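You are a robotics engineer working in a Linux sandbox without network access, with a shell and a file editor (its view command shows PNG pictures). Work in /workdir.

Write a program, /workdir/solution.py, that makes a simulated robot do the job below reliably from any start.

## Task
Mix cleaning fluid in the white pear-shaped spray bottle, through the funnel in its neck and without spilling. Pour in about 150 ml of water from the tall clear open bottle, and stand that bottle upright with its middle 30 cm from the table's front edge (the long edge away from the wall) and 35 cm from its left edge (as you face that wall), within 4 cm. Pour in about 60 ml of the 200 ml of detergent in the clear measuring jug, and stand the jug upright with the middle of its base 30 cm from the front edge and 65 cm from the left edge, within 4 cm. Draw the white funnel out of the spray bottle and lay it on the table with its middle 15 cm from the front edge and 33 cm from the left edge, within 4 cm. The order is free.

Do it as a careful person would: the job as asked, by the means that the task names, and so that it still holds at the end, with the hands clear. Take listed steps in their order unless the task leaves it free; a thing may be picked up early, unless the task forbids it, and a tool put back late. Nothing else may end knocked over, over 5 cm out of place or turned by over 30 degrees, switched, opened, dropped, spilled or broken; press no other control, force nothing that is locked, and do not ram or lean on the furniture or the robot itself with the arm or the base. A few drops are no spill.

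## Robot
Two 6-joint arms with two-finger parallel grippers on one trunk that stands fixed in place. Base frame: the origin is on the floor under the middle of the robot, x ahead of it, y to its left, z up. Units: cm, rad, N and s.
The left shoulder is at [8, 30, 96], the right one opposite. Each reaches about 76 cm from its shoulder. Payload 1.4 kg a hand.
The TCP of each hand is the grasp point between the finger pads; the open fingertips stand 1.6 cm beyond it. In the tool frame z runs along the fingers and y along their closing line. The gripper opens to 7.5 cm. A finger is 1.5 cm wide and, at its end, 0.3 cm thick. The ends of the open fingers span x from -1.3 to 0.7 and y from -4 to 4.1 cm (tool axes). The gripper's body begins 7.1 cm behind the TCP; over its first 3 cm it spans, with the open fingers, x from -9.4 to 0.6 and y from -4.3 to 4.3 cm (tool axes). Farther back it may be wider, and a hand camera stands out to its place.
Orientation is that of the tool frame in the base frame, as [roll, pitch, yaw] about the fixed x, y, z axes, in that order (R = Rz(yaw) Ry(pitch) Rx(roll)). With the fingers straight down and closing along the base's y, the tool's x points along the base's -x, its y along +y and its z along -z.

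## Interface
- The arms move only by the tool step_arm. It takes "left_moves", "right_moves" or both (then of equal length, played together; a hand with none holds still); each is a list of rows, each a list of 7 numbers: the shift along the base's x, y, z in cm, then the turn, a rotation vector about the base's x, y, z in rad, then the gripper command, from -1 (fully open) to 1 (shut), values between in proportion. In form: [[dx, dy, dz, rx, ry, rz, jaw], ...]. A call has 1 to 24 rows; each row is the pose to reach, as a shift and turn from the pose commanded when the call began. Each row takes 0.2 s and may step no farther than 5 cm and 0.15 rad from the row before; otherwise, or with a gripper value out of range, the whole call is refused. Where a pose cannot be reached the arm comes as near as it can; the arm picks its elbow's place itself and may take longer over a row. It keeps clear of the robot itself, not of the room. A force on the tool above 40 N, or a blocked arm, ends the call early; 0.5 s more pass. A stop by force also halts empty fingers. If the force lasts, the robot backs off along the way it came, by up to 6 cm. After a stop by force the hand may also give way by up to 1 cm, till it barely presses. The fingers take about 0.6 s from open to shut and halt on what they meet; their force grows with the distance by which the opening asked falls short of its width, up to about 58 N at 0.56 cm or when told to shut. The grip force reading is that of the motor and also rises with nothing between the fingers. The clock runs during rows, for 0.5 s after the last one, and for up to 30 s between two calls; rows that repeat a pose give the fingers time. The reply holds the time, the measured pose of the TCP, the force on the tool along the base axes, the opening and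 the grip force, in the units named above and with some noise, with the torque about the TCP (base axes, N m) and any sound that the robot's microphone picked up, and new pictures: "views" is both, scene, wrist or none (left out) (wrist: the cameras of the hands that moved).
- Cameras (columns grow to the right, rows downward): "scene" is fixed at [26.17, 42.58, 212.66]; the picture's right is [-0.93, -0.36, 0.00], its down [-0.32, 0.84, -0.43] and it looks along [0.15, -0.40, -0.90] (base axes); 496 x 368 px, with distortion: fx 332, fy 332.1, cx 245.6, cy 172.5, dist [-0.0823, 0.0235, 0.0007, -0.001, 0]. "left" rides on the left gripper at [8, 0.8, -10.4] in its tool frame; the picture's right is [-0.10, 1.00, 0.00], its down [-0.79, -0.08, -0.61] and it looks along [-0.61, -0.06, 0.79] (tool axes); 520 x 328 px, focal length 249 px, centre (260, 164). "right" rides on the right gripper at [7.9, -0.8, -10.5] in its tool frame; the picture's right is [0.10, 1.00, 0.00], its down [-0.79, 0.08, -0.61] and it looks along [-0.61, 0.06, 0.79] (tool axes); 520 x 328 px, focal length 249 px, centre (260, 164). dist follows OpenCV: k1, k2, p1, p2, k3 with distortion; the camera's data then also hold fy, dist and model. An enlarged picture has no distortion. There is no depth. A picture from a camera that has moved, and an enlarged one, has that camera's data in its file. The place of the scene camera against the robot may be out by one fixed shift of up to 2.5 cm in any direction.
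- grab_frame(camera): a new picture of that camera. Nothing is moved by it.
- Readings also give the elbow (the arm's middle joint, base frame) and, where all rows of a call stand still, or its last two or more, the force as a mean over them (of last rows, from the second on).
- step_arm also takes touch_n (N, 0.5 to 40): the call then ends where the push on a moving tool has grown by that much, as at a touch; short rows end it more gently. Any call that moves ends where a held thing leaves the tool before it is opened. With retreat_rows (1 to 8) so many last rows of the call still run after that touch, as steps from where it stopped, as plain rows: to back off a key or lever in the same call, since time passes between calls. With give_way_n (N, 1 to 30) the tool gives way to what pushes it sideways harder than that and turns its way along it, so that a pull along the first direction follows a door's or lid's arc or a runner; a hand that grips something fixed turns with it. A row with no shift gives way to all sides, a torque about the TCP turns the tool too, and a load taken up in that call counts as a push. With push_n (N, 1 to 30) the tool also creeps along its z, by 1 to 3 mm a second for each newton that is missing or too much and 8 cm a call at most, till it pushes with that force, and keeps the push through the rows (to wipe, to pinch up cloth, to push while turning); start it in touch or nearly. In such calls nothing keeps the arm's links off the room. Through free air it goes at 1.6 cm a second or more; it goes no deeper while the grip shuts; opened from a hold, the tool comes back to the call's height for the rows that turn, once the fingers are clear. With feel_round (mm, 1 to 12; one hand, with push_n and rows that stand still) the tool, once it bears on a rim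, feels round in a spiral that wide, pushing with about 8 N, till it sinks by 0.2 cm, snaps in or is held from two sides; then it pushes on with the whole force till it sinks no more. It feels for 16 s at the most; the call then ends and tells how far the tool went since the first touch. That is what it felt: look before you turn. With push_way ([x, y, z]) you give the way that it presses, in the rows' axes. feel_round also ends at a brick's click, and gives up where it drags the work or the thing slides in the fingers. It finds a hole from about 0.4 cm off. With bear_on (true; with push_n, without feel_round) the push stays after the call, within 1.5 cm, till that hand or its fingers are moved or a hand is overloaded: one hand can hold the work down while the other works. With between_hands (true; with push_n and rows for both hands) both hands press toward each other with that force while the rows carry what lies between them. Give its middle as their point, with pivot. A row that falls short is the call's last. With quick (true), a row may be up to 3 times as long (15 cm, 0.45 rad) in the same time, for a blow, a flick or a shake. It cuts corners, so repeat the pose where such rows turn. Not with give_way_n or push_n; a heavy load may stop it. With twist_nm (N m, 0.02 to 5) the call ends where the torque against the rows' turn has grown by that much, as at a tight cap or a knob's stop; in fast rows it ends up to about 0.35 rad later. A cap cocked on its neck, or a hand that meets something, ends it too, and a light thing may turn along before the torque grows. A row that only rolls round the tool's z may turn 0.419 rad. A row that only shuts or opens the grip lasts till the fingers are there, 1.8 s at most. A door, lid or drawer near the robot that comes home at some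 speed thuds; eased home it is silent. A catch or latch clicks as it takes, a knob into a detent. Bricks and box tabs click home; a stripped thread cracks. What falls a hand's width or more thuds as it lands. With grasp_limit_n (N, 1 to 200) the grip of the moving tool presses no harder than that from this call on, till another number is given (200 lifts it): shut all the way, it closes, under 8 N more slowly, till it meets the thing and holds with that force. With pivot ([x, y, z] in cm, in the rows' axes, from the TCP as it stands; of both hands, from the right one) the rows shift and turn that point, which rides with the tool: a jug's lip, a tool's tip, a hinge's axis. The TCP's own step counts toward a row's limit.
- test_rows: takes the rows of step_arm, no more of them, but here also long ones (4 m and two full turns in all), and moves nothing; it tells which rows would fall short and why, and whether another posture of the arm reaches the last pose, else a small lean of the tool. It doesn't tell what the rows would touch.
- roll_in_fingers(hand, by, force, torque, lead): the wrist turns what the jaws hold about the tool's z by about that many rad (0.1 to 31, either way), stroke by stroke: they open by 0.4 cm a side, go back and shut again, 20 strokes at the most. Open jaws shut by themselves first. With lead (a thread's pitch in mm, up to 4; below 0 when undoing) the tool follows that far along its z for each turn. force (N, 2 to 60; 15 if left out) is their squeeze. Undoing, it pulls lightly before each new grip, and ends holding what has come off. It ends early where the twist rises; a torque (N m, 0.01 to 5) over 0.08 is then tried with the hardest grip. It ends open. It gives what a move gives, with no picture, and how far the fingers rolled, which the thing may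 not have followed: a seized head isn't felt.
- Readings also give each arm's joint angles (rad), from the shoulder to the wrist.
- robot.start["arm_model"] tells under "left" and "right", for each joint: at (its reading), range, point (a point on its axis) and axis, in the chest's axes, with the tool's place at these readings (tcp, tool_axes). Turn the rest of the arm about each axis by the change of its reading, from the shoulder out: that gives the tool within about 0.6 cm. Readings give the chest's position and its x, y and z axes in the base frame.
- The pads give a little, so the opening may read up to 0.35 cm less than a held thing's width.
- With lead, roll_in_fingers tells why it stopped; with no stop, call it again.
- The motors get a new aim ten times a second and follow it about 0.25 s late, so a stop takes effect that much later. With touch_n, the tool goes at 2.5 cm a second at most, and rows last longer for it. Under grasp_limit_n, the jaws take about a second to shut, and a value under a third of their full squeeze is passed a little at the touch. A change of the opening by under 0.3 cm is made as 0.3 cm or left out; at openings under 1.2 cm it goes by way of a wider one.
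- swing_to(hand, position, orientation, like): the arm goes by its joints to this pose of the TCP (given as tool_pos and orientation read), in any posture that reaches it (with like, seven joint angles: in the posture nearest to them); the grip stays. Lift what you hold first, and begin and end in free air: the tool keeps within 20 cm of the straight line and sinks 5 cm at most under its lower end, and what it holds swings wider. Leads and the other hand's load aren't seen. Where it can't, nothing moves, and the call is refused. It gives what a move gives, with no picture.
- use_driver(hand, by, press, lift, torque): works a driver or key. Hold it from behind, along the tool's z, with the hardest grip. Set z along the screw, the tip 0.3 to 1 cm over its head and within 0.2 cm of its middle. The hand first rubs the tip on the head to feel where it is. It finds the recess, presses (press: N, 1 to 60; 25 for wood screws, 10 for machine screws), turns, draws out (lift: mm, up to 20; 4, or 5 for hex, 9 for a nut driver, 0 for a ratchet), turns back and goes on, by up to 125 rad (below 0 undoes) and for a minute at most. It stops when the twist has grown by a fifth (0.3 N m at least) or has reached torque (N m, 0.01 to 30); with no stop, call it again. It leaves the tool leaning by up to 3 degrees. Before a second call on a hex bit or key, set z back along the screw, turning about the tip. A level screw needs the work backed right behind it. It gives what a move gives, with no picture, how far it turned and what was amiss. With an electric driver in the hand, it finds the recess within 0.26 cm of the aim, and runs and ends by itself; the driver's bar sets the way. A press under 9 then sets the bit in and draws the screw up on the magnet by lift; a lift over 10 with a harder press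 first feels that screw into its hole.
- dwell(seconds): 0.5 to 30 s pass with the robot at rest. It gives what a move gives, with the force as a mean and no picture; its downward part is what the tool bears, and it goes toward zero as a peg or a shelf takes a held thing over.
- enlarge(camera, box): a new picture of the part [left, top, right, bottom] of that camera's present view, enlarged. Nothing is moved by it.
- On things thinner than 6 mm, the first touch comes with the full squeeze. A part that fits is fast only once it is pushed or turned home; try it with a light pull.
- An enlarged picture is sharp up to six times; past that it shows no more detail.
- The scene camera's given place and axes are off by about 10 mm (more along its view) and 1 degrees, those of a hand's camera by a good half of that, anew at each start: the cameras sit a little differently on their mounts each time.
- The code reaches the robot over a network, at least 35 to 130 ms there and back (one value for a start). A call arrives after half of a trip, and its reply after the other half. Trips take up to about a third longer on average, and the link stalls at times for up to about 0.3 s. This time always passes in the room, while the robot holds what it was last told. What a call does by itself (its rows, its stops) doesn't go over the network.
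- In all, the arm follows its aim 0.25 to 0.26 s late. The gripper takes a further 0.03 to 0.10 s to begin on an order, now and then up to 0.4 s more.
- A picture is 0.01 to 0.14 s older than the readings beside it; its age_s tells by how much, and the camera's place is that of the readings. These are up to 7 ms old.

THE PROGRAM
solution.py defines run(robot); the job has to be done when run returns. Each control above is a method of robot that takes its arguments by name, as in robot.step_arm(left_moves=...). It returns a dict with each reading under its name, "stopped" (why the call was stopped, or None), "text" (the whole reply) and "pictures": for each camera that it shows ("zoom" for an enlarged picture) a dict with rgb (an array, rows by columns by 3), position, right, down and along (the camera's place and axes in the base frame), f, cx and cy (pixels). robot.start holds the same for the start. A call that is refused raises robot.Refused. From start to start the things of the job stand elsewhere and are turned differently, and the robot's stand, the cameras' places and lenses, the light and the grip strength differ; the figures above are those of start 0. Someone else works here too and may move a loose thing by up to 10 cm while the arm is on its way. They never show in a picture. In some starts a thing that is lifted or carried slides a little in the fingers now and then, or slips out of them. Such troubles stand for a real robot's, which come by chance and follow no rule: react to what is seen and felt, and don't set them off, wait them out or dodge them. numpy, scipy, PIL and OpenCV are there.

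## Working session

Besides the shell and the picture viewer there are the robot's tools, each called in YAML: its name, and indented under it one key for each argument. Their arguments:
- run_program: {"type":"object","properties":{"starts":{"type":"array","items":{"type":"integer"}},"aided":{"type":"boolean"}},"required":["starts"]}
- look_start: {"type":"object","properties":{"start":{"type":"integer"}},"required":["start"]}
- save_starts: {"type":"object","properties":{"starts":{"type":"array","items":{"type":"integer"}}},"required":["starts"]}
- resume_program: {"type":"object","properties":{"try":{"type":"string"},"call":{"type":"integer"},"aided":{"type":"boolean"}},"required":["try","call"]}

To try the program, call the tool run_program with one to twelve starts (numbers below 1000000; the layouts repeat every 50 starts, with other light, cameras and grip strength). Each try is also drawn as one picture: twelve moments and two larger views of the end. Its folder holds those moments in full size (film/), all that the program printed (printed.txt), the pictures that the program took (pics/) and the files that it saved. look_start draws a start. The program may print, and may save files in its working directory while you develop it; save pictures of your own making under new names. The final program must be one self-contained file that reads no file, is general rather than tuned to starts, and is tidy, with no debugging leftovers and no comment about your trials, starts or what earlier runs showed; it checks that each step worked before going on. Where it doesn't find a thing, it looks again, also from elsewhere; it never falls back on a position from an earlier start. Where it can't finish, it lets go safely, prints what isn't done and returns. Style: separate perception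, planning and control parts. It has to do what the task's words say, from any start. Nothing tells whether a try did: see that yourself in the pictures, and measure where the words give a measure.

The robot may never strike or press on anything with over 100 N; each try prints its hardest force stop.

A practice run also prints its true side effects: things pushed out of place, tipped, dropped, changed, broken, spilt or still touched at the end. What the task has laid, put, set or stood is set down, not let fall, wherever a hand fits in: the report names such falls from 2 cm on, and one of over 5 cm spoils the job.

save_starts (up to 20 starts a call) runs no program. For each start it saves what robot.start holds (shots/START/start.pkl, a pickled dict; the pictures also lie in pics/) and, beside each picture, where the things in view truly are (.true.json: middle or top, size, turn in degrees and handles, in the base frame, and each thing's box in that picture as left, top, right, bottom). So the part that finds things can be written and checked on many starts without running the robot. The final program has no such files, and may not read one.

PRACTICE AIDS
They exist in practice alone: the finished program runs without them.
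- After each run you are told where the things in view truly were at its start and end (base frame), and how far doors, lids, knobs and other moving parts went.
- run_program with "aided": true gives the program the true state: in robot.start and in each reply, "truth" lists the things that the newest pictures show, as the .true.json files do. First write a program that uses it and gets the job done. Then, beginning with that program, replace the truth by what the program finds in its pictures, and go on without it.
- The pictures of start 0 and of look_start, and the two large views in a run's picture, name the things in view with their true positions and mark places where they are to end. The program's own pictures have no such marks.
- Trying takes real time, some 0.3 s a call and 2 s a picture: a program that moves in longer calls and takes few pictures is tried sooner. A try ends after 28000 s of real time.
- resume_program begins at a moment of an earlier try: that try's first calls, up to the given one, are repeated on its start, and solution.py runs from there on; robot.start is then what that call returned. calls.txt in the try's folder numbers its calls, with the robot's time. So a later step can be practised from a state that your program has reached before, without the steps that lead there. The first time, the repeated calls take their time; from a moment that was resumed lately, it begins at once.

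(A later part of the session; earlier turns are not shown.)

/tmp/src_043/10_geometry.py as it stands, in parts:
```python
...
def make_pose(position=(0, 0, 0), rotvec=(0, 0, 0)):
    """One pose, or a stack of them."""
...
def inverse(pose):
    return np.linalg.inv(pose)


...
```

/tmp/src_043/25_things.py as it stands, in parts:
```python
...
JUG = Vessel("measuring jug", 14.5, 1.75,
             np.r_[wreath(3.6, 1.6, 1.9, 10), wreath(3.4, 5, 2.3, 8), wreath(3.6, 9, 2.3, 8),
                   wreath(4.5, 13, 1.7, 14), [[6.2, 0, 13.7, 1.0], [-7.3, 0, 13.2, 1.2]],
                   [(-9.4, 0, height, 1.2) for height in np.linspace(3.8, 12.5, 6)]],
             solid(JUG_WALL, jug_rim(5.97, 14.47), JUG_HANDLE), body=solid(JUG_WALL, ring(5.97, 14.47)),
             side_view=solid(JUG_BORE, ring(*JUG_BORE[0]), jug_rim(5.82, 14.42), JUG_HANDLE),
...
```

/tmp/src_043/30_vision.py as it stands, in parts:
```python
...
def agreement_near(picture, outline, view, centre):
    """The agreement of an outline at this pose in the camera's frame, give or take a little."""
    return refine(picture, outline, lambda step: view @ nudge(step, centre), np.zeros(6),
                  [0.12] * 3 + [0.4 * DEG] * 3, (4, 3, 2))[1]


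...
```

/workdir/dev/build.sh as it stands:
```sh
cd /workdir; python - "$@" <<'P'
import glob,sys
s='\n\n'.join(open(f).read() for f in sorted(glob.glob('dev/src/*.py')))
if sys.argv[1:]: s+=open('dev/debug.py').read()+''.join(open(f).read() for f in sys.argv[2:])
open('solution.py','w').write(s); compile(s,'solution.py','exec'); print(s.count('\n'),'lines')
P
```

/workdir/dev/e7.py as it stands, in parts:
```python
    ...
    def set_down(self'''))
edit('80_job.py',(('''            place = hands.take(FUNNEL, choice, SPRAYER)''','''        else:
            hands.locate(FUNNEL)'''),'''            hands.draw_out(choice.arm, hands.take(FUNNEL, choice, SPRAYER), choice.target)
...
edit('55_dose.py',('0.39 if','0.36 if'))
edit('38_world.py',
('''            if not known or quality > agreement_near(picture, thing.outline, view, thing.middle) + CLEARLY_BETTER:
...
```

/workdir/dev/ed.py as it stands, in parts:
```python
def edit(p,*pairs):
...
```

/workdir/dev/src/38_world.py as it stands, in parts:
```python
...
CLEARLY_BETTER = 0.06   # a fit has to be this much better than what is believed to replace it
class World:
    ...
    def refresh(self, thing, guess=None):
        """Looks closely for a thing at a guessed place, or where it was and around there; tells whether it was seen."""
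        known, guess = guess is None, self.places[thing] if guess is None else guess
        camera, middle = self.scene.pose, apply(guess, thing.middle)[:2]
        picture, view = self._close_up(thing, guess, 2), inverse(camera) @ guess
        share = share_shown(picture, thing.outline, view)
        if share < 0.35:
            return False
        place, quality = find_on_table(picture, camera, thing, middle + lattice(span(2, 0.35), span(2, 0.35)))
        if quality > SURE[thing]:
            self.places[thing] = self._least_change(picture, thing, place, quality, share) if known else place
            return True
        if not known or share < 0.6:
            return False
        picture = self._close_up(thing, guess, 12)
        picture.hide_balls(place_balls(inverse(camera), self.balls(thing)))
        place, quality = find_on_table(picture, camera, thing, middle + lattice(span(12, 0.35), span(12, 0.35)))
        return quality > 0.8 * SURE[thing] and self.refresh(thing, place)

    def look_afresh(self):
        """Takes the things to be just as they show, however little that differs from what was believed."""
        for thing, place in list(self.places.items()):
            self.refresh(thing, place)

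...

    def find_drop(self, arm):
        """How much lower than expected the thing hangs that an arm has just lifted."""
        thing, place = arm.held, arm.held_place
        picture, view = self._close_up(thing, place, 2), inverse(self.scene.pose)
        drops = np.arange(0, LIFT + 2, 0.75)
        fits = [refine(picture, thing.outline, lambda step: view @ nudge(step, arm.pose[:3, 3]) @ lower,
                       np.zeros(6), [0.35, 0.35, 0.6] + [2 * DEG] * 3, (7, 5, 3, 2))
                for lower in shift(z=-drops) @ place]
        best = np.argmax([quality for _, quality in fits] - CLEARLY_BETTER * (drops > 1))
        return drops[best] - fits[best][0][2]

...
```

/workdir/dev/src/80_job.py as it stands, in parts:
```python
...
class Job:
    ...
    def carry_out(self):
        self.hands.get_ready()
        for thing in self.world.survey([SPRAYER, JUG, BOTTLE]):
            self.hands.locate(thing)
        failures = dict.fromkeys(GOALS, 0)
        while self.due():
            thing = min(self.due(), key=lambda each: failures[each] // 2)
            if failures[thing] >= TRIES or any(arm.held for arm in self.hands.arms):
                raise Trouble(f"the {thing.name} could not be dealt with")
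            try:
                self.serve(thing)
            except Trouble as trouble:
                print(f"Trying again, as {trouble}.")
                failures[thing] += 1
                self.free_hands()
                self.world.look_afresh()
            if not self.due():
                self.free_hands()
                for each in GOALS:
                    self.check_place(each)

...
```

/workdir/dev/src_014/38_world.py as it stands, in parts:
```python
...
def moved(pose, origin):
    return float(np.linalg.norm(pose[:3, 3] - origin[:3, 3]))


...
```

View /workdir/dev/m.png

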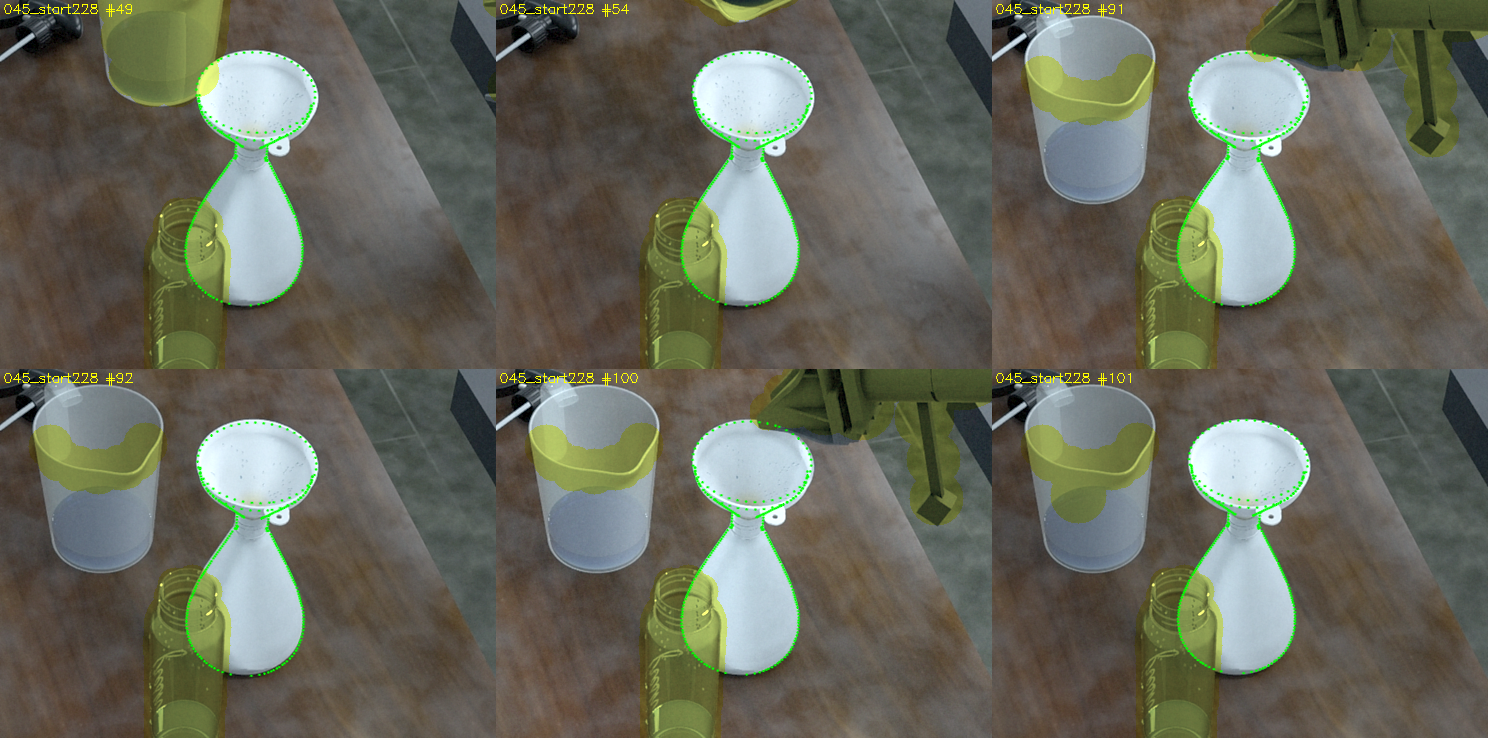

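```bash
cd /workdir/dev; python - <<'E'
from ed import edit
s=open('src/38_world.py').read()
a=s.index("    def look_afresh"); b=s.index("    def find_drop")
edit('38_world.py',(s[a:b],'''    def look_afresh(self, thing):
        """Takes a thing on the table to be just as it shows, however little that differs from what was believed."""
        if thing in self.places:
            self.refresh(thing, self.places[thing])

    def _least_change(self, picture, thing, seen, share):
        """A thing is believed to have shifted or turned only if enough of it shows, and that fits clearly better."""
        def quality(place):
            return agreement_near(picture, thing.outline, inverse(self.scene.pose) @ place, thing.middle)

        old, best = self.places[thing], quality(seen)
        shifted, far = make_pose((seen - old)[:3, 3]) @ old, moved(seen, old) > 1.2
        for place, least_share, margin in ((old, 0.8, CLEARLY_BETTER), (shifted, 0.97, 0.04)):
            hidden = share < least_share and not far
            if hidden or best < quality(place) + margin:
                return place
        return shifted if thing.round else seen

'''),
("self._least_change(picture, thing, place, quality, share)","self._least_change(picture, thing, place, share)"))
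edit('80_job.py',("self.world.look_afresh()","self.world.look_afresh(JUG)     # it may have spun as it was let go"))
E
awk 'length>120' src/*.py; diff /tmp/src_043/38_world.py src/38_world.py | head -60; cd ..; grep -h "MOVED" runs/04[25]_start*/debug.txt | grep -v "scene: S" | cut -c1-110 | awk '{$1=$1};1' | head -60
```

```text
76c76
<             self.places[thing] = self._least_change(picture, thing, place, quality, share) if known else place
---
>             self.places[thing] = self._least_change(picture, thing, place, share) if known else place
85c85,90
<     def _least_change(self, picture, thing, seen, quality, share):
---
>     def look_afresh(self, thing):
>         """Takes a thing on the table to be just as it shows, however little that differs from what was believed."""
>         if thing in self.places:
>             self.refresh(thing, self.places[thing])
> 
>     def _least_change(self, picture, thing, seen, share):
87c92,95
<         old, view = self.places[thing], inverse(self.scene.pose)
---
>         def quality(place):
>             return agreement_near(picture, thing.outline, inverse(self.scene.pose) @ place, thing.middle)
> 
>         old, best = self.places[thing], quality(seen)
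91c99
<             if hidden or quality < agreement_near(picture, thing.outline, view @ place, thing.middle) + margin:
---
>             if hidden or best < quality(place) + margin:
215,221c223,243
<         """The pose just seen, or one turned far from it between the pads if that fits the picture clearly better."""
<         picture, outline, view = watcher.camera.latest, arm.held.side_view, inverse(watcher.eye) @ seen
<         centre, closing_line = arm.hold[:3, 3], arm.hold[:3, 1]
<         values, quality = fit(picture, outline, lambda step: view @ nudge(step, centre),
<                               np.r_[0.8, 0.8, 1.6, (3 + 9 * np.abs(closing_line)) * DEG])
<         better = quality > agreement(picture, outline, view[None])[0] + CLEARLY_BETTER
<         return seen @ nudge(values, centre) if better and abs(values[3:] @ closing_line) > 6 * DEG else seen
---
>         """The pose just seen, or one that is turned from it between the pads and likelier by the same picture."""
>         picture, view, expected = watcher.camera.latest, inverse(watcher.eye), arm.held_place
>         vessel, outline, closing_line = arm.held, arm.held.side_view, arm.hold[:3, 1]
> 
>         def turn_of(place):
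>             return difference(inverse(expected) @ place, np.eye(4))[3:] @ closing_line
> 
>         def settle(start):
>             values, _ = refine(picture, outline, lambda step: view @ start @ nudge(step, vessel.middle), np.zeros(6),
>                                [0.8] * 3 + [1.5 * DEG, 2 * DEG, 3 * DEG], (12, 10, 8, 5, 3, 3, 2))
>             return start @ nudge(values, vessel.middle)
> 
>         def merit(place):
>             """A turn has to show clearly, and a rim that is taken to be seen edge on fits any single edge."""
>             slant = unit(inverse(view @ place)[:3, 3] - vessel.lip * UP)[2]
>             unturned, edge_on = np.exp(-np.square([turn_of(place) / (2 * DEG), slant / (2.5 * DEG)]))
>             return agreement(picture, outline, view @ place[None])[0] + 0.02 * unturned - 0.03 * edge_on
> 
>         turns = np.outer(span(24 * DEG, 3 * DEG) - turn_of(seen), np.r_[0, 0, 0, closing_line])
>         best = max(map(settle, seen @ nudge(turns, vessel.middle)), key=merit)
>         return best if merit(best) > merit(seen) + (0.015 if vessel is JUG else 0.09) else seen
192.8 scene: W q0.64 [ 30.61 -35.18] yaw -130 MOVED [ 0.6 -0.2 0. ] [0. 0. 0.] #31
264.6 scene: W q0.63 [ 30.38 -35.72] yaw 50 MOVED [ 0.4 -0.7 0. ] [0. 0. 0.] #42
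418.9 scene: J q0.81 [ 29.77 -65.56] yaw -40 MOVED [-0.2 -0.5 0. ] [0. 0. 0.] #67
429.1 scene: F q0.90 [ 14.89 -33.99] yaw 147 MOVED [-0.1 -1. 0. ] [0. 0. 0.] #69
230.1 scene: J q0.93 [ 14.85 -67.71] yaw 86 MOVED [-0.6 -0.5 0. ] [0. 0. 2.4] #34
332.2 scene: J q0.94 [ 30.21 -65.17] yaw 116 MOVED [ 0.3 -0.1 0. ] [0. 0. 6.3] #51
373.6 scene: F q0.90 [ 16.59 -33.14] yaw 55 MOVED [ 0.1 -0.2 0. ] [ -3.6 -52.7 -31.8] #59
422.4 scene: J q0.82 [ 30.37 -64.28] yaw -36 MOVED [0.4 0.7 0. ] [ 0. 0. -6.7] #58
466.6 scene: F q0.88 [ 15.61 -33.56] yaw 92 MOVED [ 0.6 -0.5 0. ] [0. 0. 0.] #66
222.6 scene: W q0.59 [ 30.23 -35.53] yaw -120 MOVED [ 0.2 -0.5 -0. ] [0. 0. 0.] #37
263.7 scene: J q0.78 [ 21.84 -65.82] yaw 119 MOVED [-0.7 0.6 0. ] [0. 0. 0.] #42
376.7 scene: J q0.77 [ 30.5 -64.88] yaw 100 MOVED [0.5 0.1 0. ] [0. 0. 0.] #62
420.6 scene: F q0.88 [ 14.79 -32.68] yaw -142 MOVED [-0.4 0. 0. ] [-6.1 3.9 -1.7] #70
192.2 scene: W q0.54 [ 30.98 -35.71] yaw -140 MOVED [ 1. -0.7 0. ] [0. 0. 0.] #32
300.2 scene: J q0.86 [ 30.27 -64.52] yaw 102 MOVED [0.3 0.5 0. ] [0. 0. 2.9] #49
342.4 scene: F q0.89 [ 16.18 -34.26] yaw 150 MOVED [ 0.1 -0.9 0. ] [11. 32.5 -0.6] #57
219.1 scene: W q0.61 [ 30.46 -35.28] yaw -120 MOVED [ 0.4 -0.3 0. ] [0. 0. 0.] #36
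260.3 scene: J q0.86 [ 12.82 -70. ] yaw 50 MOVED [0.8 1.4 0. ] [ 0. 0. -21.5] #42
378.4 scene: J q0.87 [ 29.58 -64.24] yaw 109 MOVED [-0.5 0.7 0. ] [0. 0. 9.3] #60
422.1 scene: F q0.92 [ 16.56 -33.14] yaw -147 MOVED [ 1.3 -0.2 0. ] [-0.9 4.4 1.3] #69
206.2 scene: W q0.66 [ 31.34 -35.15] yaw 50 MOVED [ 1.4 -0.1 0. ] [0. 0. 0.] #31
364.4 scene: J q0.94 [ 30.39 -65.62] yaw 104 MOVED [ 0.4 -0.6 0. ] [0. 0. 4.7] #58
405.8 scene: F q0.88 [ 15.84 -32.32] yaw -156 MOVED [0.7 0.4 0. ] [ 0.7 -0.6 -4.3] #65
329.8 scene: J q0.79 [ 28.77 -64.51] yaw 119 MOVED [-1.2 0.5 0. ] [0. 0. 9.9] #55
371.7 scene: F q0.91 [ 16.75 -33.26] yaw 161 MOVED [ 0.9 -0.1 0. ] [ 4.1 31.4 0.4] #64
305.5 scene: J q0.93 [ 30.71 -65.03] yaw 104 MOVED [ 0.7 -0. 0. ] [0. 0. 5.] #48
356.1 scene: F q0.91 [ 13.61 -33.68] yaw 12 MOVED [-1.4 -0.7 0. ] [0. 0. 0.] #57
275.7 scene: W q0.68 [ 19.19 -19.41] yaw -95 MOVED [-1.4 -0. 0. ] [0. 0. 0.] #42
392.4 scene: J q0.88 [ 29.08 -65.62] yaw -60 MOVED [-0.9 -0.6 0. ] [ 0. 0. -20.9] #60
438.6 scene: F q0.89 [ 16.52 -32.38] yaw 92 MOVED [1.5 0.6 0. ] [0. 0. 0.] #69
322.0 scene: J q0.97 [ 12.41 -75.61] yaw 72 MOVED [ 0.4 -0.5 0. ] [0. 0. 0.] #47
416.1 scene: J q0.93 [ 12.16 -76.04] yaw 104 MOVED [-0.2 -0.4 0. ] [ 0. 0. 14.6] #63
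513.0 scene: J q0.94 [ 30.23 -64.84] yaw 105 MOVED [0.2 0.2 0. ] [0. 0. 5.8] #79
557.2 scene: F q0.90 [ 17.6 -34.09] yaw 26 MOVED [ 1.4 -1.1 0. ] [ 0.7 -79.7 -36.4] #88
44.5 scene: W q0.71 [ 15.74 -32.94] yaw 1 MOVED [-1.7 0.6 0. ] [ 0. 0. 114.8] #5
122.8 scene: W q0.72 [ 16.37 -33.25] yaw 1 MOVED [ 0.6 -0.3 -0. ] [ 0. 0. 111.5] #20
297.9 scene: J q0.84 [ 30.51 -65.03] yaw 118 MOVED [ 0.5 -0. 0. ] [ 0. 0. 18.3] #48
472.9 scene: W q0.67 [ 16. -33.13] yaw 0 MOVED [-0.4 0.1 0. ] [ 0. 0. 110.8] #80
534.0 scene: W q0.67 [ 15.41 -33.03] yaw 0 MOVED [-0.6 0.1 0. ] [ 0. 0. 110.9] #92
778.9 scene: W q0.58 [ 30.3 -35.46] yaw -120 MOVED [ 0.3 -0.4 0. ] [0. 0. 0.] #136
819.0 scene: F q0.88 [ 14.44 -32.86] yaw -140 MOVED [-0.7 -0.1 0. ] [-8.4 5.4 -0.8] #143
190.5 scene: W q0.60 [ 30.56 -35.51] yaw -120 MOVED [ 0.6 -0.5 0. ] [0. 0. 0.] #31
330.8 scene: J q0.88 [ 30.53 -65.34] yaw 124 MOVED [ 0.5 -0.3 0. ] [ 0. 0. 14.9] #55
374.1 scene: F q0.91 [ 14.53 -33.06] yaw -149 MOVED [-1.8 -0.1 0. ] [-2.5 15.2 11.4] #63
362.4 scene: J q0.87 [ 30.06 -65.11] yaw -58 MOVED [ 0.1 -0.1 0. ] [ 0. 0. -18.3] #67
405.1 scene: F q0.91 [ 15.98 -34.04] yaw 131 MOVED [ 0.9 -0.6 0. ] [9.2 3.9 1.9] #77
242.9 scene: W q0.61 [ 29.29 -34.59] yaw 59 MOVED [-0.7 0.4 0. ] [0. 0. 0.] #38
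397.8 scene: J q0.81 [ 31.37 -64.45] yaw -45 MOVED [1.3 0.5 0. ] [ 0. 0. -5.4] #60
318.1 scene: J q0.82 [ 30.43 -63.74] yaw -30 MOVED [0.5 1.3 0. ] [0. 0. 0.] #51
359.6 scene: F q0.89 [ 15.83 -34.99] yaw 87 MOVED [ 1. -1.2 0. ] [28.1 -6.8 -1. ] #60
281.0 scene: J q0.96 [ 19.11 -76.02] yaw 59 MOVED [ 0.1 -0.7 0. ] [0. 0. 0.] #41
395.5 scene: J q0.95 [ 30.39 -65.32] yaw 105 MOVED [ 0.4 -0.3 0. ] [0. 0. 5.2] #61
422.6 scene: W q0.62 [ 30.7 -35.42] yaw 50 MOVED [ 0.7 -0.4 0. ] [0. 0. 0.] #67
434.6 scene: F q0.90 [ 15.76 -32.72] yaw -152 MOVED [0.8 0.3 0. ] [0. 0. 0.] #69
239.6 scene: W q0.63 [ 30.41 -34.72] yaw 59 MOVED [0.4 0.3 0. ] [0. 0. 0.] #37
449.2 scene: F q0.94 [ 14.78 -34.86] yaw -99 MOVED [-0.2 -0.5 0. ] [-139.2 54.7 69.2] #72
244.8 scene: W q0.60 [ 30.14 -35.54] yaw -130 MOVED [ 0.1 -0.5 0. ] [0. 0. 0.] #40
285.6 scene: J q0.89 [ 12.79 -75.39] yaw 72 MOVED [ 0.8 -0.4 0. ] [0. 0. 0.] #45
393.9 scene: W q0.58 [ 30.14 -35.53] yaw 0 MOVED [0. 0. 0.] [ 0. 0. 129.5] #59
393.9 scene: J q0.84 [ 13.75 -75.81] yaw 94 MOVED [ 1. -0.4 0. ] [0. 0. 4.7] #60
```

```bash
cd /workdir; grep -E "DOSE|TROUBLE|HOLD|TURNFIT" runs/045_start166/debug.txt | cut -c1-120; for d in runs/045*; do echo $d $(grep -c TURNFIT $d/debug.txt) $(grep "GAUGE J" $d/debug.txt | awk '{for(i=1;i<=NF;i++) if($i ~ /^#/) printf "%.0f ", $(i+1)}'); done
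```

```text
 34.2 HOLD [ 0.  -0.   5.5] [0. 0. 0.] 
 41.5 TROUBLE the water bottle slid in the fingers
 79.3 TROUBLE the right hand does not see the water bottle
 97.5 HOLD [-0.   0.6  0.5] [0. 0. 0.] 
 97.5 TROUBLE the water bottle slid in the fingers
203.8   TURNFIT [ 0.2  0.5 -0.2] [ 5.  -1.1 -0.4]
203.8 DOSE fill 203.7 c0.97
213.8   TURNFIT [ 0.2  0.4 -0.2] [ 4.6 -1.  -0.9]
213.8 DOSE aimed 70.5 70.52606108816032 left 194.5 c0.96 poured 9.1 lag 0.5
223.8   TURNFIT [ 0.2  0.4 -0.2] [ 4.9 -1.1 -0.4]
223.8 DOSE aimed 72.6 72.63207776618724 left 183.0 c0.97 poured 20.7 lag 1.6
234.9   TURNFIT [ 0.2  0.8 -0.3] [ 7.9 -1.3 -0.6]
234.9 DOSE aimed 74.5 74.52217136325027 left 163.4 c0.96 poured 40.2 lag 1.4
246.9   TURNFIT [ 0.   0.9 -0.3] [ 7.6 -0.5  0.5]
246.9 DOSE aimed 74.6 74.58131322985236 left 149.5 c0.97 poured 54.2 lag 1.2
257.3   TURNFIT [ 0.2  0.7 -0.4] [ 7.5 -1.2 -0.7]
257.3 DOSE aimed 73.8 73.81938818094551 left 150.9 c0.97 poured 52.7 lag 2.0
267.8   TURNFIT [ 0.1  0.6 -0.4] [ 7.3 -0.7  0.1]
267.8 DOSE aimed 74.8 74.78914793150956 left 145.0 c0.97 poured 58.7 lag 2.0
288.5 HOLD [-0.  -0.1  1.8] [0. 0. 0.] 
344.4 DOSE fill 261.7 c0.90
379.7 DOSE aimed 80.5 80.90072718206898 left 223.1 c0.90 poured 38.7 lag 0.4
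414.9 DOSE aimed 84.2 84.60632589730018 left 160.2 c0.94 poured 101.5 lag 1.2
449.9 HOLD [-0.   0.7  0.6] [0. 0. 0.] 
449.9 TROUBLE the water bottle slid in the fingers
512.8 HOLD [0.  0.  2.3] [0. 0. 0.] 
512.8 TROUBLE the water bottle slid in the fingers
526.3 HOLD [-0.   0.1 -1.6] [0. 0. 0.] 
581.6 DOSE fill 146.3 c0.95
615.1 DOSE aimed 83.8 83.85889770773082 left 146.4 c0.94 poured 115.4 lag -0.2
650.5 DOSE aimed 84.5 84.77940353865658 left 146.3 c0.95 poured 115.4 lag 0.7
686.3 DOSE aimed 85.4 85.57639068289076 left 126.5 c0.95 poured 135.2 lag 0.5
719.7 DOSE aimed 86.2 86.00997194255986 left 122.8 c0.96 poured 138.9 lag 0.8
754.9 DOSE aimed 86.6 86.90814194330123 left 102.5 c0.96 poured 159.2 lag 0.7
807.0 held F #141 q0.63/0.63/0.56 HOLD [ 0.1  0.2 -0. ] [-2.  -0.2  1.8] 
runs/045_start166 7 204 194 183 163 150 151 145
runs/045_start200 0 204 191 173 156 148 144
runs/045_start201 0 206 196 180 163 158 147
runs/045_start207 4 205 199 187 173 156 144
runs/045_start213 1 198 174 157 146 140
runs/045_start222 0 201 189 172 155 144
runs/045_start223 0 207 190 174 157 150
runs/045_start228 1 213 205 194 173 160 153
runs/045_start232 0 191 175 160 141 133
runs/045_start235 1 195 186 172 155 142 137
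runs/045_start236 1 202 187 164 153 144
runs/045_start239 1 201 187 170 153 145
```

```bash
cd /workdir; cat dev/x_move.py; sed -n 1,121p dev/src/50_planning.py
```

```text
# ---- belief shifts: as if a thing had stood elsewhere and was moved while the arm is on its way ----
_done = set()
def _inject(world, thing, key):
    if key in _done: return
    _done.add(key)
    rng = _NOW.setdefault("rng", np.random.default_rng(int(abs(world.scene.pose[0, 3]) * 1e4)))
    for _ in range(200):
        d = rng.uniform(4, 10) * heading(rng.uniform(0, 7))
        p = make_pose(d) @ world.places[thing] @ turn(z=rng.normal(0, 12 * DEG))
        if clearance(place_balls(p, thing.balls), world.balls(thing)) > 2 and p[0, 3] > world.table[0, 3] + 8 and p[0, 3] < 58: break
    world.places[thing] = p; _say("INJECT", key, d); print("inject", key, d.round(1))
@_hook(globals(), "plan_vessel")
def _(old, world, vessel, *a):
    _inject(world, vessel, _n(vessel)); return old(world, vessel, *a)
@_hook(globals(), "draw_choices")
def _(old, world, *a):
    _inject(world, SPRAYER, "draw"); return old(world, *a)
@_hook(globals(), "plan_pour")
def _(old, world, arm, vessel, *a):
    if arm.held: _inject(world, SPRAYER, "pour" + _n(vessel))
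    return old(world, arm, vessel, *a)
@_hook(Dose, "note_level")
def _(old, self, volume):
    p = self.last_pour; old(self, volume)
    if p: self.fill = self.volume + self.amount
# ----------------------------------------------------------------------------------------------
# Planning: free space and routes
# ----------------------------------------------------------------------------------------------

TOO_RISKY = 20.0


def tool_pose(position, azimuth, pitch):
    """The tool pointing toward the azimuth and down by the pitch, with its camera under it."""
    return make_pose(position) @ turn(z=azimuth) @ turn(y=np.pi / 2 + pitch)


def rest_pose(side):
    return tool_pose((29, 38 * SIDES[side], 113), 17 * DEG * SIDES[side], 20 * DEG)


def lookout_pose(side, table):
    """A pose from which the hand's camera overlooks the table."""
    position = np.array([24, 28 * SIDES[side], 112.0])
    azimuth = bearing(apply(table, (25, -50, 0)) - position)
    return tool_pose(position + 6 * heading(azimuth), np.clip(azimuth, -40 * DEG, 40 * DEG), 55 * DEG)


def clearance(balls, obstacles):
    """For each set of balls in a stack, the narrowest gap to the obstacles."""
    flat = balls.reshape(-1, 4)
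    gaps = (cdist(flat[:, :3], obstacles[:, :3]) - obstacles[:, 3]).min(1, initial=99) - flat[:, 3]
    return gaps.reshape(balls.shape[:-1]).min(-1)


def shortfall(value, enough):
    return np.maximum(1 - value / enough, 0) ** 2


class Space:
    """The room that one arm has, with a given opening and maybe a thing in its fingers."""

    def __init__(self, world, arm, opening, thing=None, hold=None):
        self.arm = arm
        self.obstacles = world.balls(arm, thing)
        self.clutter, self.blind_spots = world.clutter, world.blind_spots
        self.hand = hand_balls(opening)
        self.cargo, self.load = np.zeros((0, 4)), np.zeros(4)
        if thing and hold is not None:
            self.cargo = place_balls(inverse(hold), thing.balls)
            self.load = place_balls(inverse(hold), thing.usual_load[None])[0]

    def risk(self, poses):
        """For each pose of the tool: 0 where all is wide, more near things and where the arm is strained."""
        flat = poses.reshape(-1, 4, 4)
        joints, room = joints_for(self.arm.side, self.arm.to_reading(flat))
        risks = np.full(len(flat), np.inf)
        reachable = np.flatnonzero(room > 0.04)
        for first in range(0, len(reachable), 200):
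            part = reachable[first:first + 200]
            links = arm_balls(self.arm.side, joints[part]) + np.r_[self.arm.bias[:2], 0, 0]
            own = np.concatenate([place_balls(flat[part], self.hand), links], 1)
            balls = np.concatenate([own, place_balls(flat[part], self.cargo)], 1)
            gap, height = clearance(balls, self.obstacles), (own[..., 2] - own[..., 3]).min(1) - TABLE_HEIGHT
            sinks = np.linalg.norm(droop(self.arm.side, joints[part], self.load), axis=1)
            risks[part] = (6 * shortfall(gap, 4) + 20 * shortfall(gap, 0.6) + 25 * shortfall(height, 2)
                           + 3 * shortfall(room[part], 0.3) + 3 * np.maximum(sinks - MOST_LEAD + 0.5, 0) ** 2
                           + 2 * np.minimum(shortfall(clearance(balls, self.clutter), 2), 3))
        return risks.reshape(poses.shape[:-2])

    def blindness(self, poses):
        """For each pose of the tool, a cost if the camera has failed to see from about there."""
        eyes = (poses @ self.arm.camera.mount)[..., None, :3, 3]
        return 6.0 * (np.linalg.norm(eyes - self.blind_spots, axis=-1) < 6).sum(-1)

    def route(self, start, goal):
        """Poses by which straight moves lead from start to goal."""
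        rng, count = np.random.default_rng(0), 250
        steps = np.clip(rng.uniform(-0.2, 1.2, (count, 1)), 0, 1) * difference(goal, start)
        vias = nudge(steps, start[:3, 3]) @ start
        scale = rng.uniform(0.2, 1, count)
        vias[:, :3, :3] = turn(z=rng.normal(0, 20 * DEG, count) * scale)[:, :3, :3] @ vias[:, :3, :3]
        vias[:, :3, 3] += rng.uniform((-24, -16, -3), (6, 16, 22), (count, 3)) * scale[:, None]
        if not len(self.cargo):
            ends = joints_for(self.arm.side, self.arm.to_reading(np.array([start, goal])))[0]
            joints = np.linspace(*ends, 20) + rng.normal(0, 0.12, (20, 6))
            vias[:20] = self.arm.to_place(skeleton(self.arm.side, joints)[2])
        cargo = place_balls(vias, self.cargo)
        aloft = (cargo[..., 2] - cargo[..., 3]).min(1, initial=999) > TABLE_HEIGHT + LIFT - 0.5
        nodes = np.concatenate([[start, goal], vias[aloft & (self.risk(vias) < 2)][:60]])
        limit = max(TOO_RISKY, np.nan_to_num(self.risk(nodes[:2]), posinf=0).max() + 1)
        costs = 6 + cdist(nodes[:, :3, 3], nodes[:, :3, 3]) + 10 * cdist(*[nodes[:, :3, :3].reshape(-1, 9)] * 2)
        checked = set()
        while True:
            lengths, previous = dijkstra(costs, indices=0, return_predecessors=True)
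            if not np.isfinite(lengths[1]):
                raise Trouble(f"there is no free way for the {self.arm.side} arm")
            path = [1]
            while path[0]:
                path.insert(0, previous[path[0]])
            legs = set(zip(path, path[1:])) - checked
            if not legs:
                return nodes[path[1:]]
            for a, b in legs:
                risks = self.risk(between(nodes[a], nodes[b]))
                costs[a, b] = costs[b, a] = costs[a, b] + 4 * risks.sum() if risks.max() < limit else np.inf
                checked |= {(a, b), (b, a)}


# ----------------------------------------------------------------------------------------------
# Planning: grips, places and pours
# ----------------------------------------------------------------------------------------------

# way: poses of the tool in the thing's frame; it looks from the first two and shuts at the last.
# widths: between which openings the fingers halt if they have the thing.
Grip = namedtuple("Grip", "way opening force widths")
Choice = namedtuple("Choice", "cost arm grip place target")

# While a vessel tips, its lip stays this far short of the funnel's middle and this far over its rim.
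POUR_WAYS = {
    BOTTLE: {"tilt": [0, 25, 45, 58, 72, 90], "short": [11, 6.5, 3, 1.5, 1, 1], "over": [6, 8, 9, 7, 4.5, 3.5]},
    JUG: {"tilt": [0, 25, 45, 60, 80], "short": [10.5, 6.5, 3.5, 1.6, 1.4], "over": [4, 5, 6.5, 5, 4]},
}
WATCH_TILT = 45 * DEG
```

```bash
cd /workdir; bash dev/build.sh dev dev/x_move.py
```

```text
2449 lines
```

run_program:
  starts: [228,204,215]
  aided: true

```text
start 228: the program ran to its end; ended at 767 s after 799 calls; force stops 0; side effects: spray bottle was pushed out of place; picture: runs/046_start228/film.png
truly, at the start (base frame, cm): water bottle middle [53.5, 12.5, 103.4], turned 50.0 degrees; spray bottle middle [55.0, -4.0, 100.2], turned -90.0 degrees; brown table top [74.5, -15.0, 92.0], turned -90.0 degrees; measuring jug middle [45.5, -30.6, 99.2], turned -175.0 degrees; funnel middle [55.0, -3.1, 109.4], turned -90.0 degrees; spray head middle [65.3, -42.0, 93.5], turned to -0.0 degrees (shut 0.0, open 360.0)
truly, at the end (base frame, cm): water bottle middle [64.6, 9.1, 103.4], turned 147.0 degrees; spray bottle middle [55.9, -6.9, 100.2], turned -174.0 degrees; brown table top [74.5, -15.0, 92.0], turned -90.0 degrees; measuring jug middle [65.6, -21.5, 99.2], turned -64.0 degrees; funnel middle [48.9, 11.0, 94.2], turned -93.0 degrees; spray head middle [65.3, -42.0, 93.5], turned to -0.0 degrees (shut 0.0, open 360.0); spray head collar middle [68.1, -39.6, 93.8], turned 130.0 degrees
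truly, parts that move: spray head turns from 0 (shut) to 360 (open) degrees: -0 at the start, -0 to -0 on the way, -0 at the end; spray head trigger turns from 0 (shut) to 20 (open) degrees: -0 at the start, -0 to -0 on the way, -0 at the end; spray nozzle turns from 0 (shut) to 180 (open) degrees: 90 at the start, 90 to 90 on the way, 90 at the end; dip tube turns from 0 (shut) to 60 (open) degrees: -0.6 at the start, -0.6 to -0.6 on the way, -0.6 at the end; dip tube turns from 0 (shut) to 60 (open) degrees: -0.6 at the start, -0.6 to -0.6 on the way, -0.6 at the end; dip tube turns from 0 (shut) to 60 (open) degrees: -0.6 at the start, -0.6 to -0.6 on the way, -0.6 at the end; dip tube turns from 0 (shut) to 60 (open) degrees: -0 at the start, -0 to -0 on the way, -0 at the end
inject W [3.8 1.2 0. ]
Trying again, as the water bottle has moved.
inject pourW [-6.8 -5.7  0. ]
Trying again, as the right hand does not see the spray bottle with the funnel.
inject J [6.8 6.4 0. ]
Trying again, as the measuring jug has moved.
inject pourJ [-0.4 -4.7  0. ]
Trying again, as the water bottle slid in the fingers.
Trying again, as the water bottle slid in the fingers.
Trying again, as the water bottle slid in the fingers.
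inject draw [2.  3.8 0. ]
Trying again, as the spray bottle with the funnel has moved.
Poured about 150 ml of water.
Poured about 60 ml of detergent.
All done.

start 204: the program ran to its end; ended at 508 s after 436 calls; force stops 0; side effects: none; picture: runs/046_start204/film.png
truly, at the start (base frame, cm): water bottle middle [55.0, 19.2, 103.4], turned -164.0 degrees; spray bottle middle [55.0, -1.9, 100.2], turned -1.0 degrees; brown table top [74.5, -15.0, 92.0], turned -90.0 degrees; measuring jug middle [52.8, -36.6, 99.2], turned 96.0 degrees; funnel middle [54.1, -1.9, 109.4], turned -1.0 degrees; spray head middle [65.3, -42.0, 93.5], turned to -0.0 degrees (shut 0.0, open 360.0)
truly, at the end (base frame, cm): water bottle middle [63.9, 9.3, 103.4], turned -173.0 degrees; spray bottle middle [55.0, -1.9, 100.2], turned -1.0 degrees; brown table top [74.5, -15.0, 92.0], turned -90.0 degrees; measuring jug middle [64.0, -19.1, 99.2], turned 106.0 degrees; funnel middle [49.5, 11.9, 94.2], turned 45.0 degrees; spray head middle [65.3, -42.0, 93.5], turned to -0.0 degrees (shut 0.0, open 360.0); spray head collar middle [68.1, -39.6, 93.8], turned 130.0 degrees; spray nozzle middle [67.7, -46.2, 93.0], turned to 90.0 degrees (shut 0.0, open 180.0)
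truly, parts that move: spray head turns from 0 (shut) to 360 (open) degrees: -0 at the start, -0 to -0 on the way, -0 at the end; spray nozzle turns from 0 (shut) to 180 (open) degrees: 90 at the start, 90 to 90 on the way, 90 at the end; dip tube turns from 0 (shut) to 60 (open) degrees: -0 at the start, -0.4 to -0 on the way, -0.4 at the end; spray head trigger turns from 0 (shut) to 20 (open) degrees: -0 at the start, -0 to -0 on the way, -0 at the end; dip tube turns from 0 (shut) to 60 (open) degrees: -0.4 at the start, -0.4 to -0.4 on the way, -0.4 at the end; dip tube turns from 0 (shut) to 60 (open) degrees: -0 at the start, -0 to -0 on the way, -0 at the end
inject W [-4.1 -1.9  0. ]
Trying again, as the water bottle has moved.
inject pourW [-6.   1.7  0. ]
Trying again, as the water bottle slid in the fingers.
inject J [-3.1 -4.   0. ]
Trying again, as the measuring jug has moved.
inject pourJ [-6.  -4.2  0. ]
Trying again, as the water bottle slid in the fingers.
inject draw [-1.9  6.3  0. ]
Trying again, as the spray bottle with the funnel has moved.
Poured about 150 ml of water.
Poured about 60 ml of detergent.
All done.

start 215: the program ran to its end; ended at 341 s after 294 calls; force stops 0; side effects: none; picture: runs/046_start215/film.png
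truly, at the start (base frame, cm): water bottle middle [56.1, -3.0, 103.4], turned 89.0 degrees; spray bottle middle [55.0, -14.0, 100.2], turned -90.0 degrees; brown table top [74.5, -25.0, 92.0], turned -90.0 degrees; measuring jug middle [47.8, -44.2, 99.2], turned -84.0 degrees; funnel middle [55.0, -13.1, 109.4], turned -90.0 degrees; spray head middle [65.3, -52.0, 93.5], turned to -0.0 degrees (shut 0.0, open 360.0)
truly, at the end (base frame, cm): water bottle middle [64.5, 0.4, 103.4], turned 90.0 degrees; spray bottle middle [55.0, -14.0, 100.2], turned -90.0 degrees; brown table top [74.5, -25.0, 92.0], turned -90.0 degrees; measuring jug middle [65.0, -32.9, 99.2], turned -72.0 degrees; funnel middle [49.8, 0.3, 94.1], turned 27.0 degrees; spray head middle [65.3, -52.0, 93.5], turned to -0.0 degrees (shut 0.0, open 360.0); spray head collar middle [68.1, -49.6, 93.8], turned 130.0 degrees
truly, parts that move: spray head turns from 0 (shut) to 360 (open) degrees: -0 at the start, -0 to -0 on the way, -0 at the end; spray head trigger turns from 0 (shut) to 20 (open) degrees: -0 at the start, -0 to -0 on the way, -0 at the end; spray nozzle turns from 0 (shut) to 180 (open) degrees: 90 at the start, 90 to 90 on the way, 90 at the end; dip tube turns from 0 (shut) to 60 (open) degrees: 0 at the start, 0 to 0 on the way, 0 at the end; dip tube turns from 0 (shut) to 60 (open) degrees: -0 at the start, -0 to -0 on the way, -0 at the end
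inject W [2.3 6.6 0. ]
Trying again, as the water bottle has moved.
inject pourW [ 0.4 -4.2  0. ]
inject J [-5.2 -3.6  0. ]
Trying again, as the measuring jug has moved.
inject pourJ [-2.1 -4.4  0. ]
inject draw [-5.8  0.1  0. ]
Trying again, as the spray bottle with the funnel has moved.
Poured about 150 ml of water.
Poured about 60 ml of detergent.
All done.
```

```bash
cd /workdir; cut -c1-170 runs/046_start228/debug.txt | grep -v "  lead\|sprang" | sed -n '6,50p'; grep "scene: [SB]" runs/046_start228/debug.txt | cut -c1-120
```

```text
  7.8 INJECT W [3.85 1.19 0.  ]
  7.8 plan handle the water bottle left cost 2.4 [ 56.5  13.6 103.7] az-20 pitch11
 14.7   weak scene fit W [53.47 14.51] q0.25 #0
 14.7   scene: W q0.56 [ 19.41 -32.17] yaw 0 MOVED [-3.8 -1.2 -0. ] [ 0.   0.  -9.9] #1
 14.7   scene: W q0.56 [ 19.41 -32.17] yaw 0 MOVED [-3.8 -1.2 -0. ] [ 0.   0.  -9.9] #2
 14.7 TROUBLE the water bottle has moved
 18.4 plan handle the water bottle left cost 2.4 [ 52.7  12.4 103.7] az-20 pitch11
 22.2 sight left W #3 q0.80/0.80/0.03 surprise 5.34 bias [-0.7  1.2 -2.2] [3.9 7.4 0.2]
 25.6 sight left W #4 q0.82/0.82/0.66 surprise 0.58 bias [-0.3  1.  -2.5] [4.2 8.3 0.2]
 29.4 sight left W #5 q0.85/0.85/0.52 surprise 1.22 bias [ 0.5  0.2 -2.9] [3.8 8.6 0. ]
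 32.4 sight left W #6 q0.86/0.86/0.86 surprise 0.21 bias [ 0.6  0.4 -3.1] [3.5 8.4 0.1]
 38.5 shut left W 5.62 [ 52.7  12.5 103.8] az-19 pitch10 off [-0.1  0.   0.1] [0.1 0.3 0.1] trim [ 0.3 -0.  -0. ] [ 0.3 -0.1 -0.1]
 41.8   text: ['stopped in row 11 (left hand): the arm was blocked; the commanded pose is now the measured one']
 42.6 drop 0.0 foot believed 93.9 true [93.6, 116.8] #7
 42.6 INJECT pourW [-6.84 -5.71  0.  ]
 48.7 stance [-136.  -24.] eye [ 44. -35. 119.]
 54.0   weak scene fit S [ 46.52 -10.7 ] q0.14 #8
 54.0 TROUBLE the right hand does not see the spray bottle with the funnel
 54.0   failed fit #9 q0.22/0.22/0.74
 66.7   weak scene fit S [ 45.49 -11.06] q0.17 #10
 66.7   scene: S q0.92 [ 21.37 -51.27] yaw 79 MOVED [7.2 2.9 0. ] [  0.   0. -23.] #11
 66.7   scene: S q0.92 [ 21.37 -51.27] yaw 79 MOVED [7.2 2.9 0. ] [  0.   0. -23.] #12
 66.7 TROUBLE the spray bottle with the funnel has moved
 77.9 let go left [ 63.4   9.9 103.6] az0 pitch10 miss [ 0.1 -0.   0.1] [-0.3 -0.7 -0. ] trim [ 0.1 -0.  -0.9] [0.2 0.5 0.2] [92.0, 115.0]
 84.9 INJECT J [6.79 6.4  0.  ]
 84.9 plan handle the measuring jug right cost 4.5 [ 49.8 -29.1 105.2] az-25 pitch34
 90.4   weak scene fit J [ 51.61 -21.42] q0.13 #13
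 90.4   scene: J q0.87 [ 12.96 -75.05] yaw 5 MOVED [-6.8 -6.4  0. ] [ 0.   0.  -0.2] #14
 90.4   scene: J q0.87 [ 12.96 -75.05] yaw 5 MOVED [-6.8 -6.4  0. ] [ 0.   0.  -0.2] #15
 90.4 TROUBLE the measuring jug has moved
 94.4 plan handle the measuring jug right cost 4.4 [ 48.8 -25.3 105.2] az-32 pitch34
100.2 sight right J #16 q0.51/0.51/0.10 surprise 2.18 bias [-1.9  1.1  0.9] [-0.3 -2.5 -0.6]
103.8 sight right J #17 q0.50/0.50/0.48 surprise 0.60 bias [-1.7  0.7  0.8] [-0.4 -3.  -0.5]
109.5 sight right J #18 q0.48/0.48/0.43 surprise 0.49 bias [-2.   0.6  0.9] [-0.8 -2.6 -0.6]
112.8 sight right J #19 q0.49/0.49/0.48 surprise 0.21 bias [-1.9  0.5  1. ] [-0.9 -2.8 -0.6]
118.7 shut right J 0.55 [ 48.9 -25.5 105.4] az-34 pitch34 off [-0.1 -0.1  0.2] [ 0.2 -0.3 -0.1] trim [ 0.2 -0.2 -0.1] [ 0.4 -0.4 -0. ]
121.6 drop 0.1 foot believed 95.4 true [95.3, 110.1] #20
133.7 let go right [ 41.7 -25.5 105.6] az33 pitch33 miss [0.2 0.  0.6] [-0.  -1.4  0.2] trim [ 0.2 -0.3  0.3] [-0.1 -1.   0.2] [91.5, 107.7]
136.6   scene: J q0.84 [ 13.63 -74.88] yaw 75 MOVED [1.6 0.2 0. ] [0.  0.  3.6] #21
136.6 plan handle the measuring jug right cost 1.3 [ 43.9 -39.3 100.7] az-14 pitch19
140.2 sight right J #22 q0.64/0.64/0.30 surprise 0.74 bias [-2.3  0.1  1. ] [-2.5 -3.4 -0.6]
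143.3 sight right J #23 q0.67/0.67/0.66 surprise 0.27 bias [-2.4  0.1  1.1] [-1.9 -3.6 -0.7]
151.6 shut right J 0.96 [ 44.4 -39.2 101.1] az-12 pitch19 off [ 0.2 -0.3  0.4] [-0.7 -0.9  0.4] trim [ 0.7 -0.3  1.2] [-0.5 -2.4  0.3]
154.6 drop -0.3 foot believed 94.3 true [93.8, 109.2] #24
154.6 INJECT pourJ [-0.4  -4.71  0.  ]
  7.8   scene: S q0.85 [ 21.01 -48.47] yaw 89 
 66.7   scene: S q0.92 [ 21.37 -51.27] yaw 79 MOVED [7.2 2.9 0. ] [  0.   0. -23.] #11
 66.7   scene: S q0.92 [ 21.37 -51.27] yaw 79 MOVED [7.2 2.9 0. ] [  0.   0. -23.] #12
163.2   scene: S q0.91 [ 21.36 -51.27] yaw 79 MOVED [0.4 4.7 0. ] [ 0.   0.  -3.9] #26
163.2   scene: S q0.91 [ 21.36 -51.27] yaw 79 MOVED [0.4 4.7 0. ] [ 0.   0.  -3.9] #27
719.5   scene: S q0.71 [ 21.33 -51.01] yaw 83 MOVED [-2.1 -3.5  0. ] [0. 0. 0.] #114
```

```bash
cd /workdir; cut -c1-170 runs/046_start228/debug.txt | grep -v "  lead\|sprang" | tail -16; ls runs/046_start228/film | head -20; grep -h "scene: B\|weak scene fit B" runs/04[256]*/debug.txt | cut -c1-120 | head
```

```text
713.8 INJECT draw [2.04 3.8  0.  ]
713.8 plan draw the funnel left cost 1.5 [ 52.4  -5.6 114.4] az-44 pitch26
719.5   scene: S q0.71 [ 21.33 -51.01] yaw 83 MOVED [-2.1 -3.5  0. ] [0. 0. 0.] #114
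719.5 TROUBLE the spray bottle with the funnel has moved
724.5 plan draw the funnel right cost 1.4 [ 55.5 -10.6 114.4] az25 pitch26
729.5 sight right S #115 q0.53/0.53/0.37 surprise 0.73 bias [-2.6  0.1  1.7] [-0.7 -2.5 -0.2]
733.3 sight right S #116 q0.50/0.50/0.30 surprise 0.45 bias [-2.2  0.4  1.3] [-0.9 -1.3 -0.3]
736.5 sight right S #117 q0.52/0.52/0.49 surprise 0.24 bias [-2.2  0.6  1.3] [-1.1 -0.7 -0.3]
744.3 shut right F 0.52 [ 55.4 -10.4 114.6] az26 pitch26 off [0.2 0.1 0.2] [-0.2 -0.1  0.2] trim [-0.  -0.1 -0.3] [0.1 1.1 0.6]
744.3 held F #118 q0.53/0.53/0.40 HOLD [-0.1  0.  -0.4] [ 0.7 -2.8  0.6] tilt 2.9/4 err [-0.2  0.2  0.1]
747.9 held F #119 q0.73/0.73/0.76  tilt 7.6/11 err [-0.   0.2  0.1]
754.9 held F #120 q0.75/0.75/0.47 HOLD [-0.2  0.3  0.3] [3.7 4.7 3. ] tilt 65.2/68 err [ 0.3  0.6 -0.1]
759.0 let go right [ 44.5  10.2 100.6] az37 pitch3 miss [0.2 0.1 0.5] [ 1.2 -1.3 -0. ] trim [-0. -0.  0.] [ 0. -0.  0.] [85.8, 103.0]
766.7   weak scene fit F [51.65  8.92] q0.93 #121
766.7   scene: F q0.93 [ 14.89 -33.57] yaw 85 MOVED [-0.2 -0.6  0. ] [ 9.4 -3.4 -4.4] #122
766.7   weak scene fit F [51.65  8.93] q0.92 #123
00_0s.png
01_42s.png
02_67s.png
03_107s.png
04_137s.png
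05_193s.png
06_241s.png
07_333s.png
08_412s.png
09_570s.png
10_666s.png
11_767s.png
```

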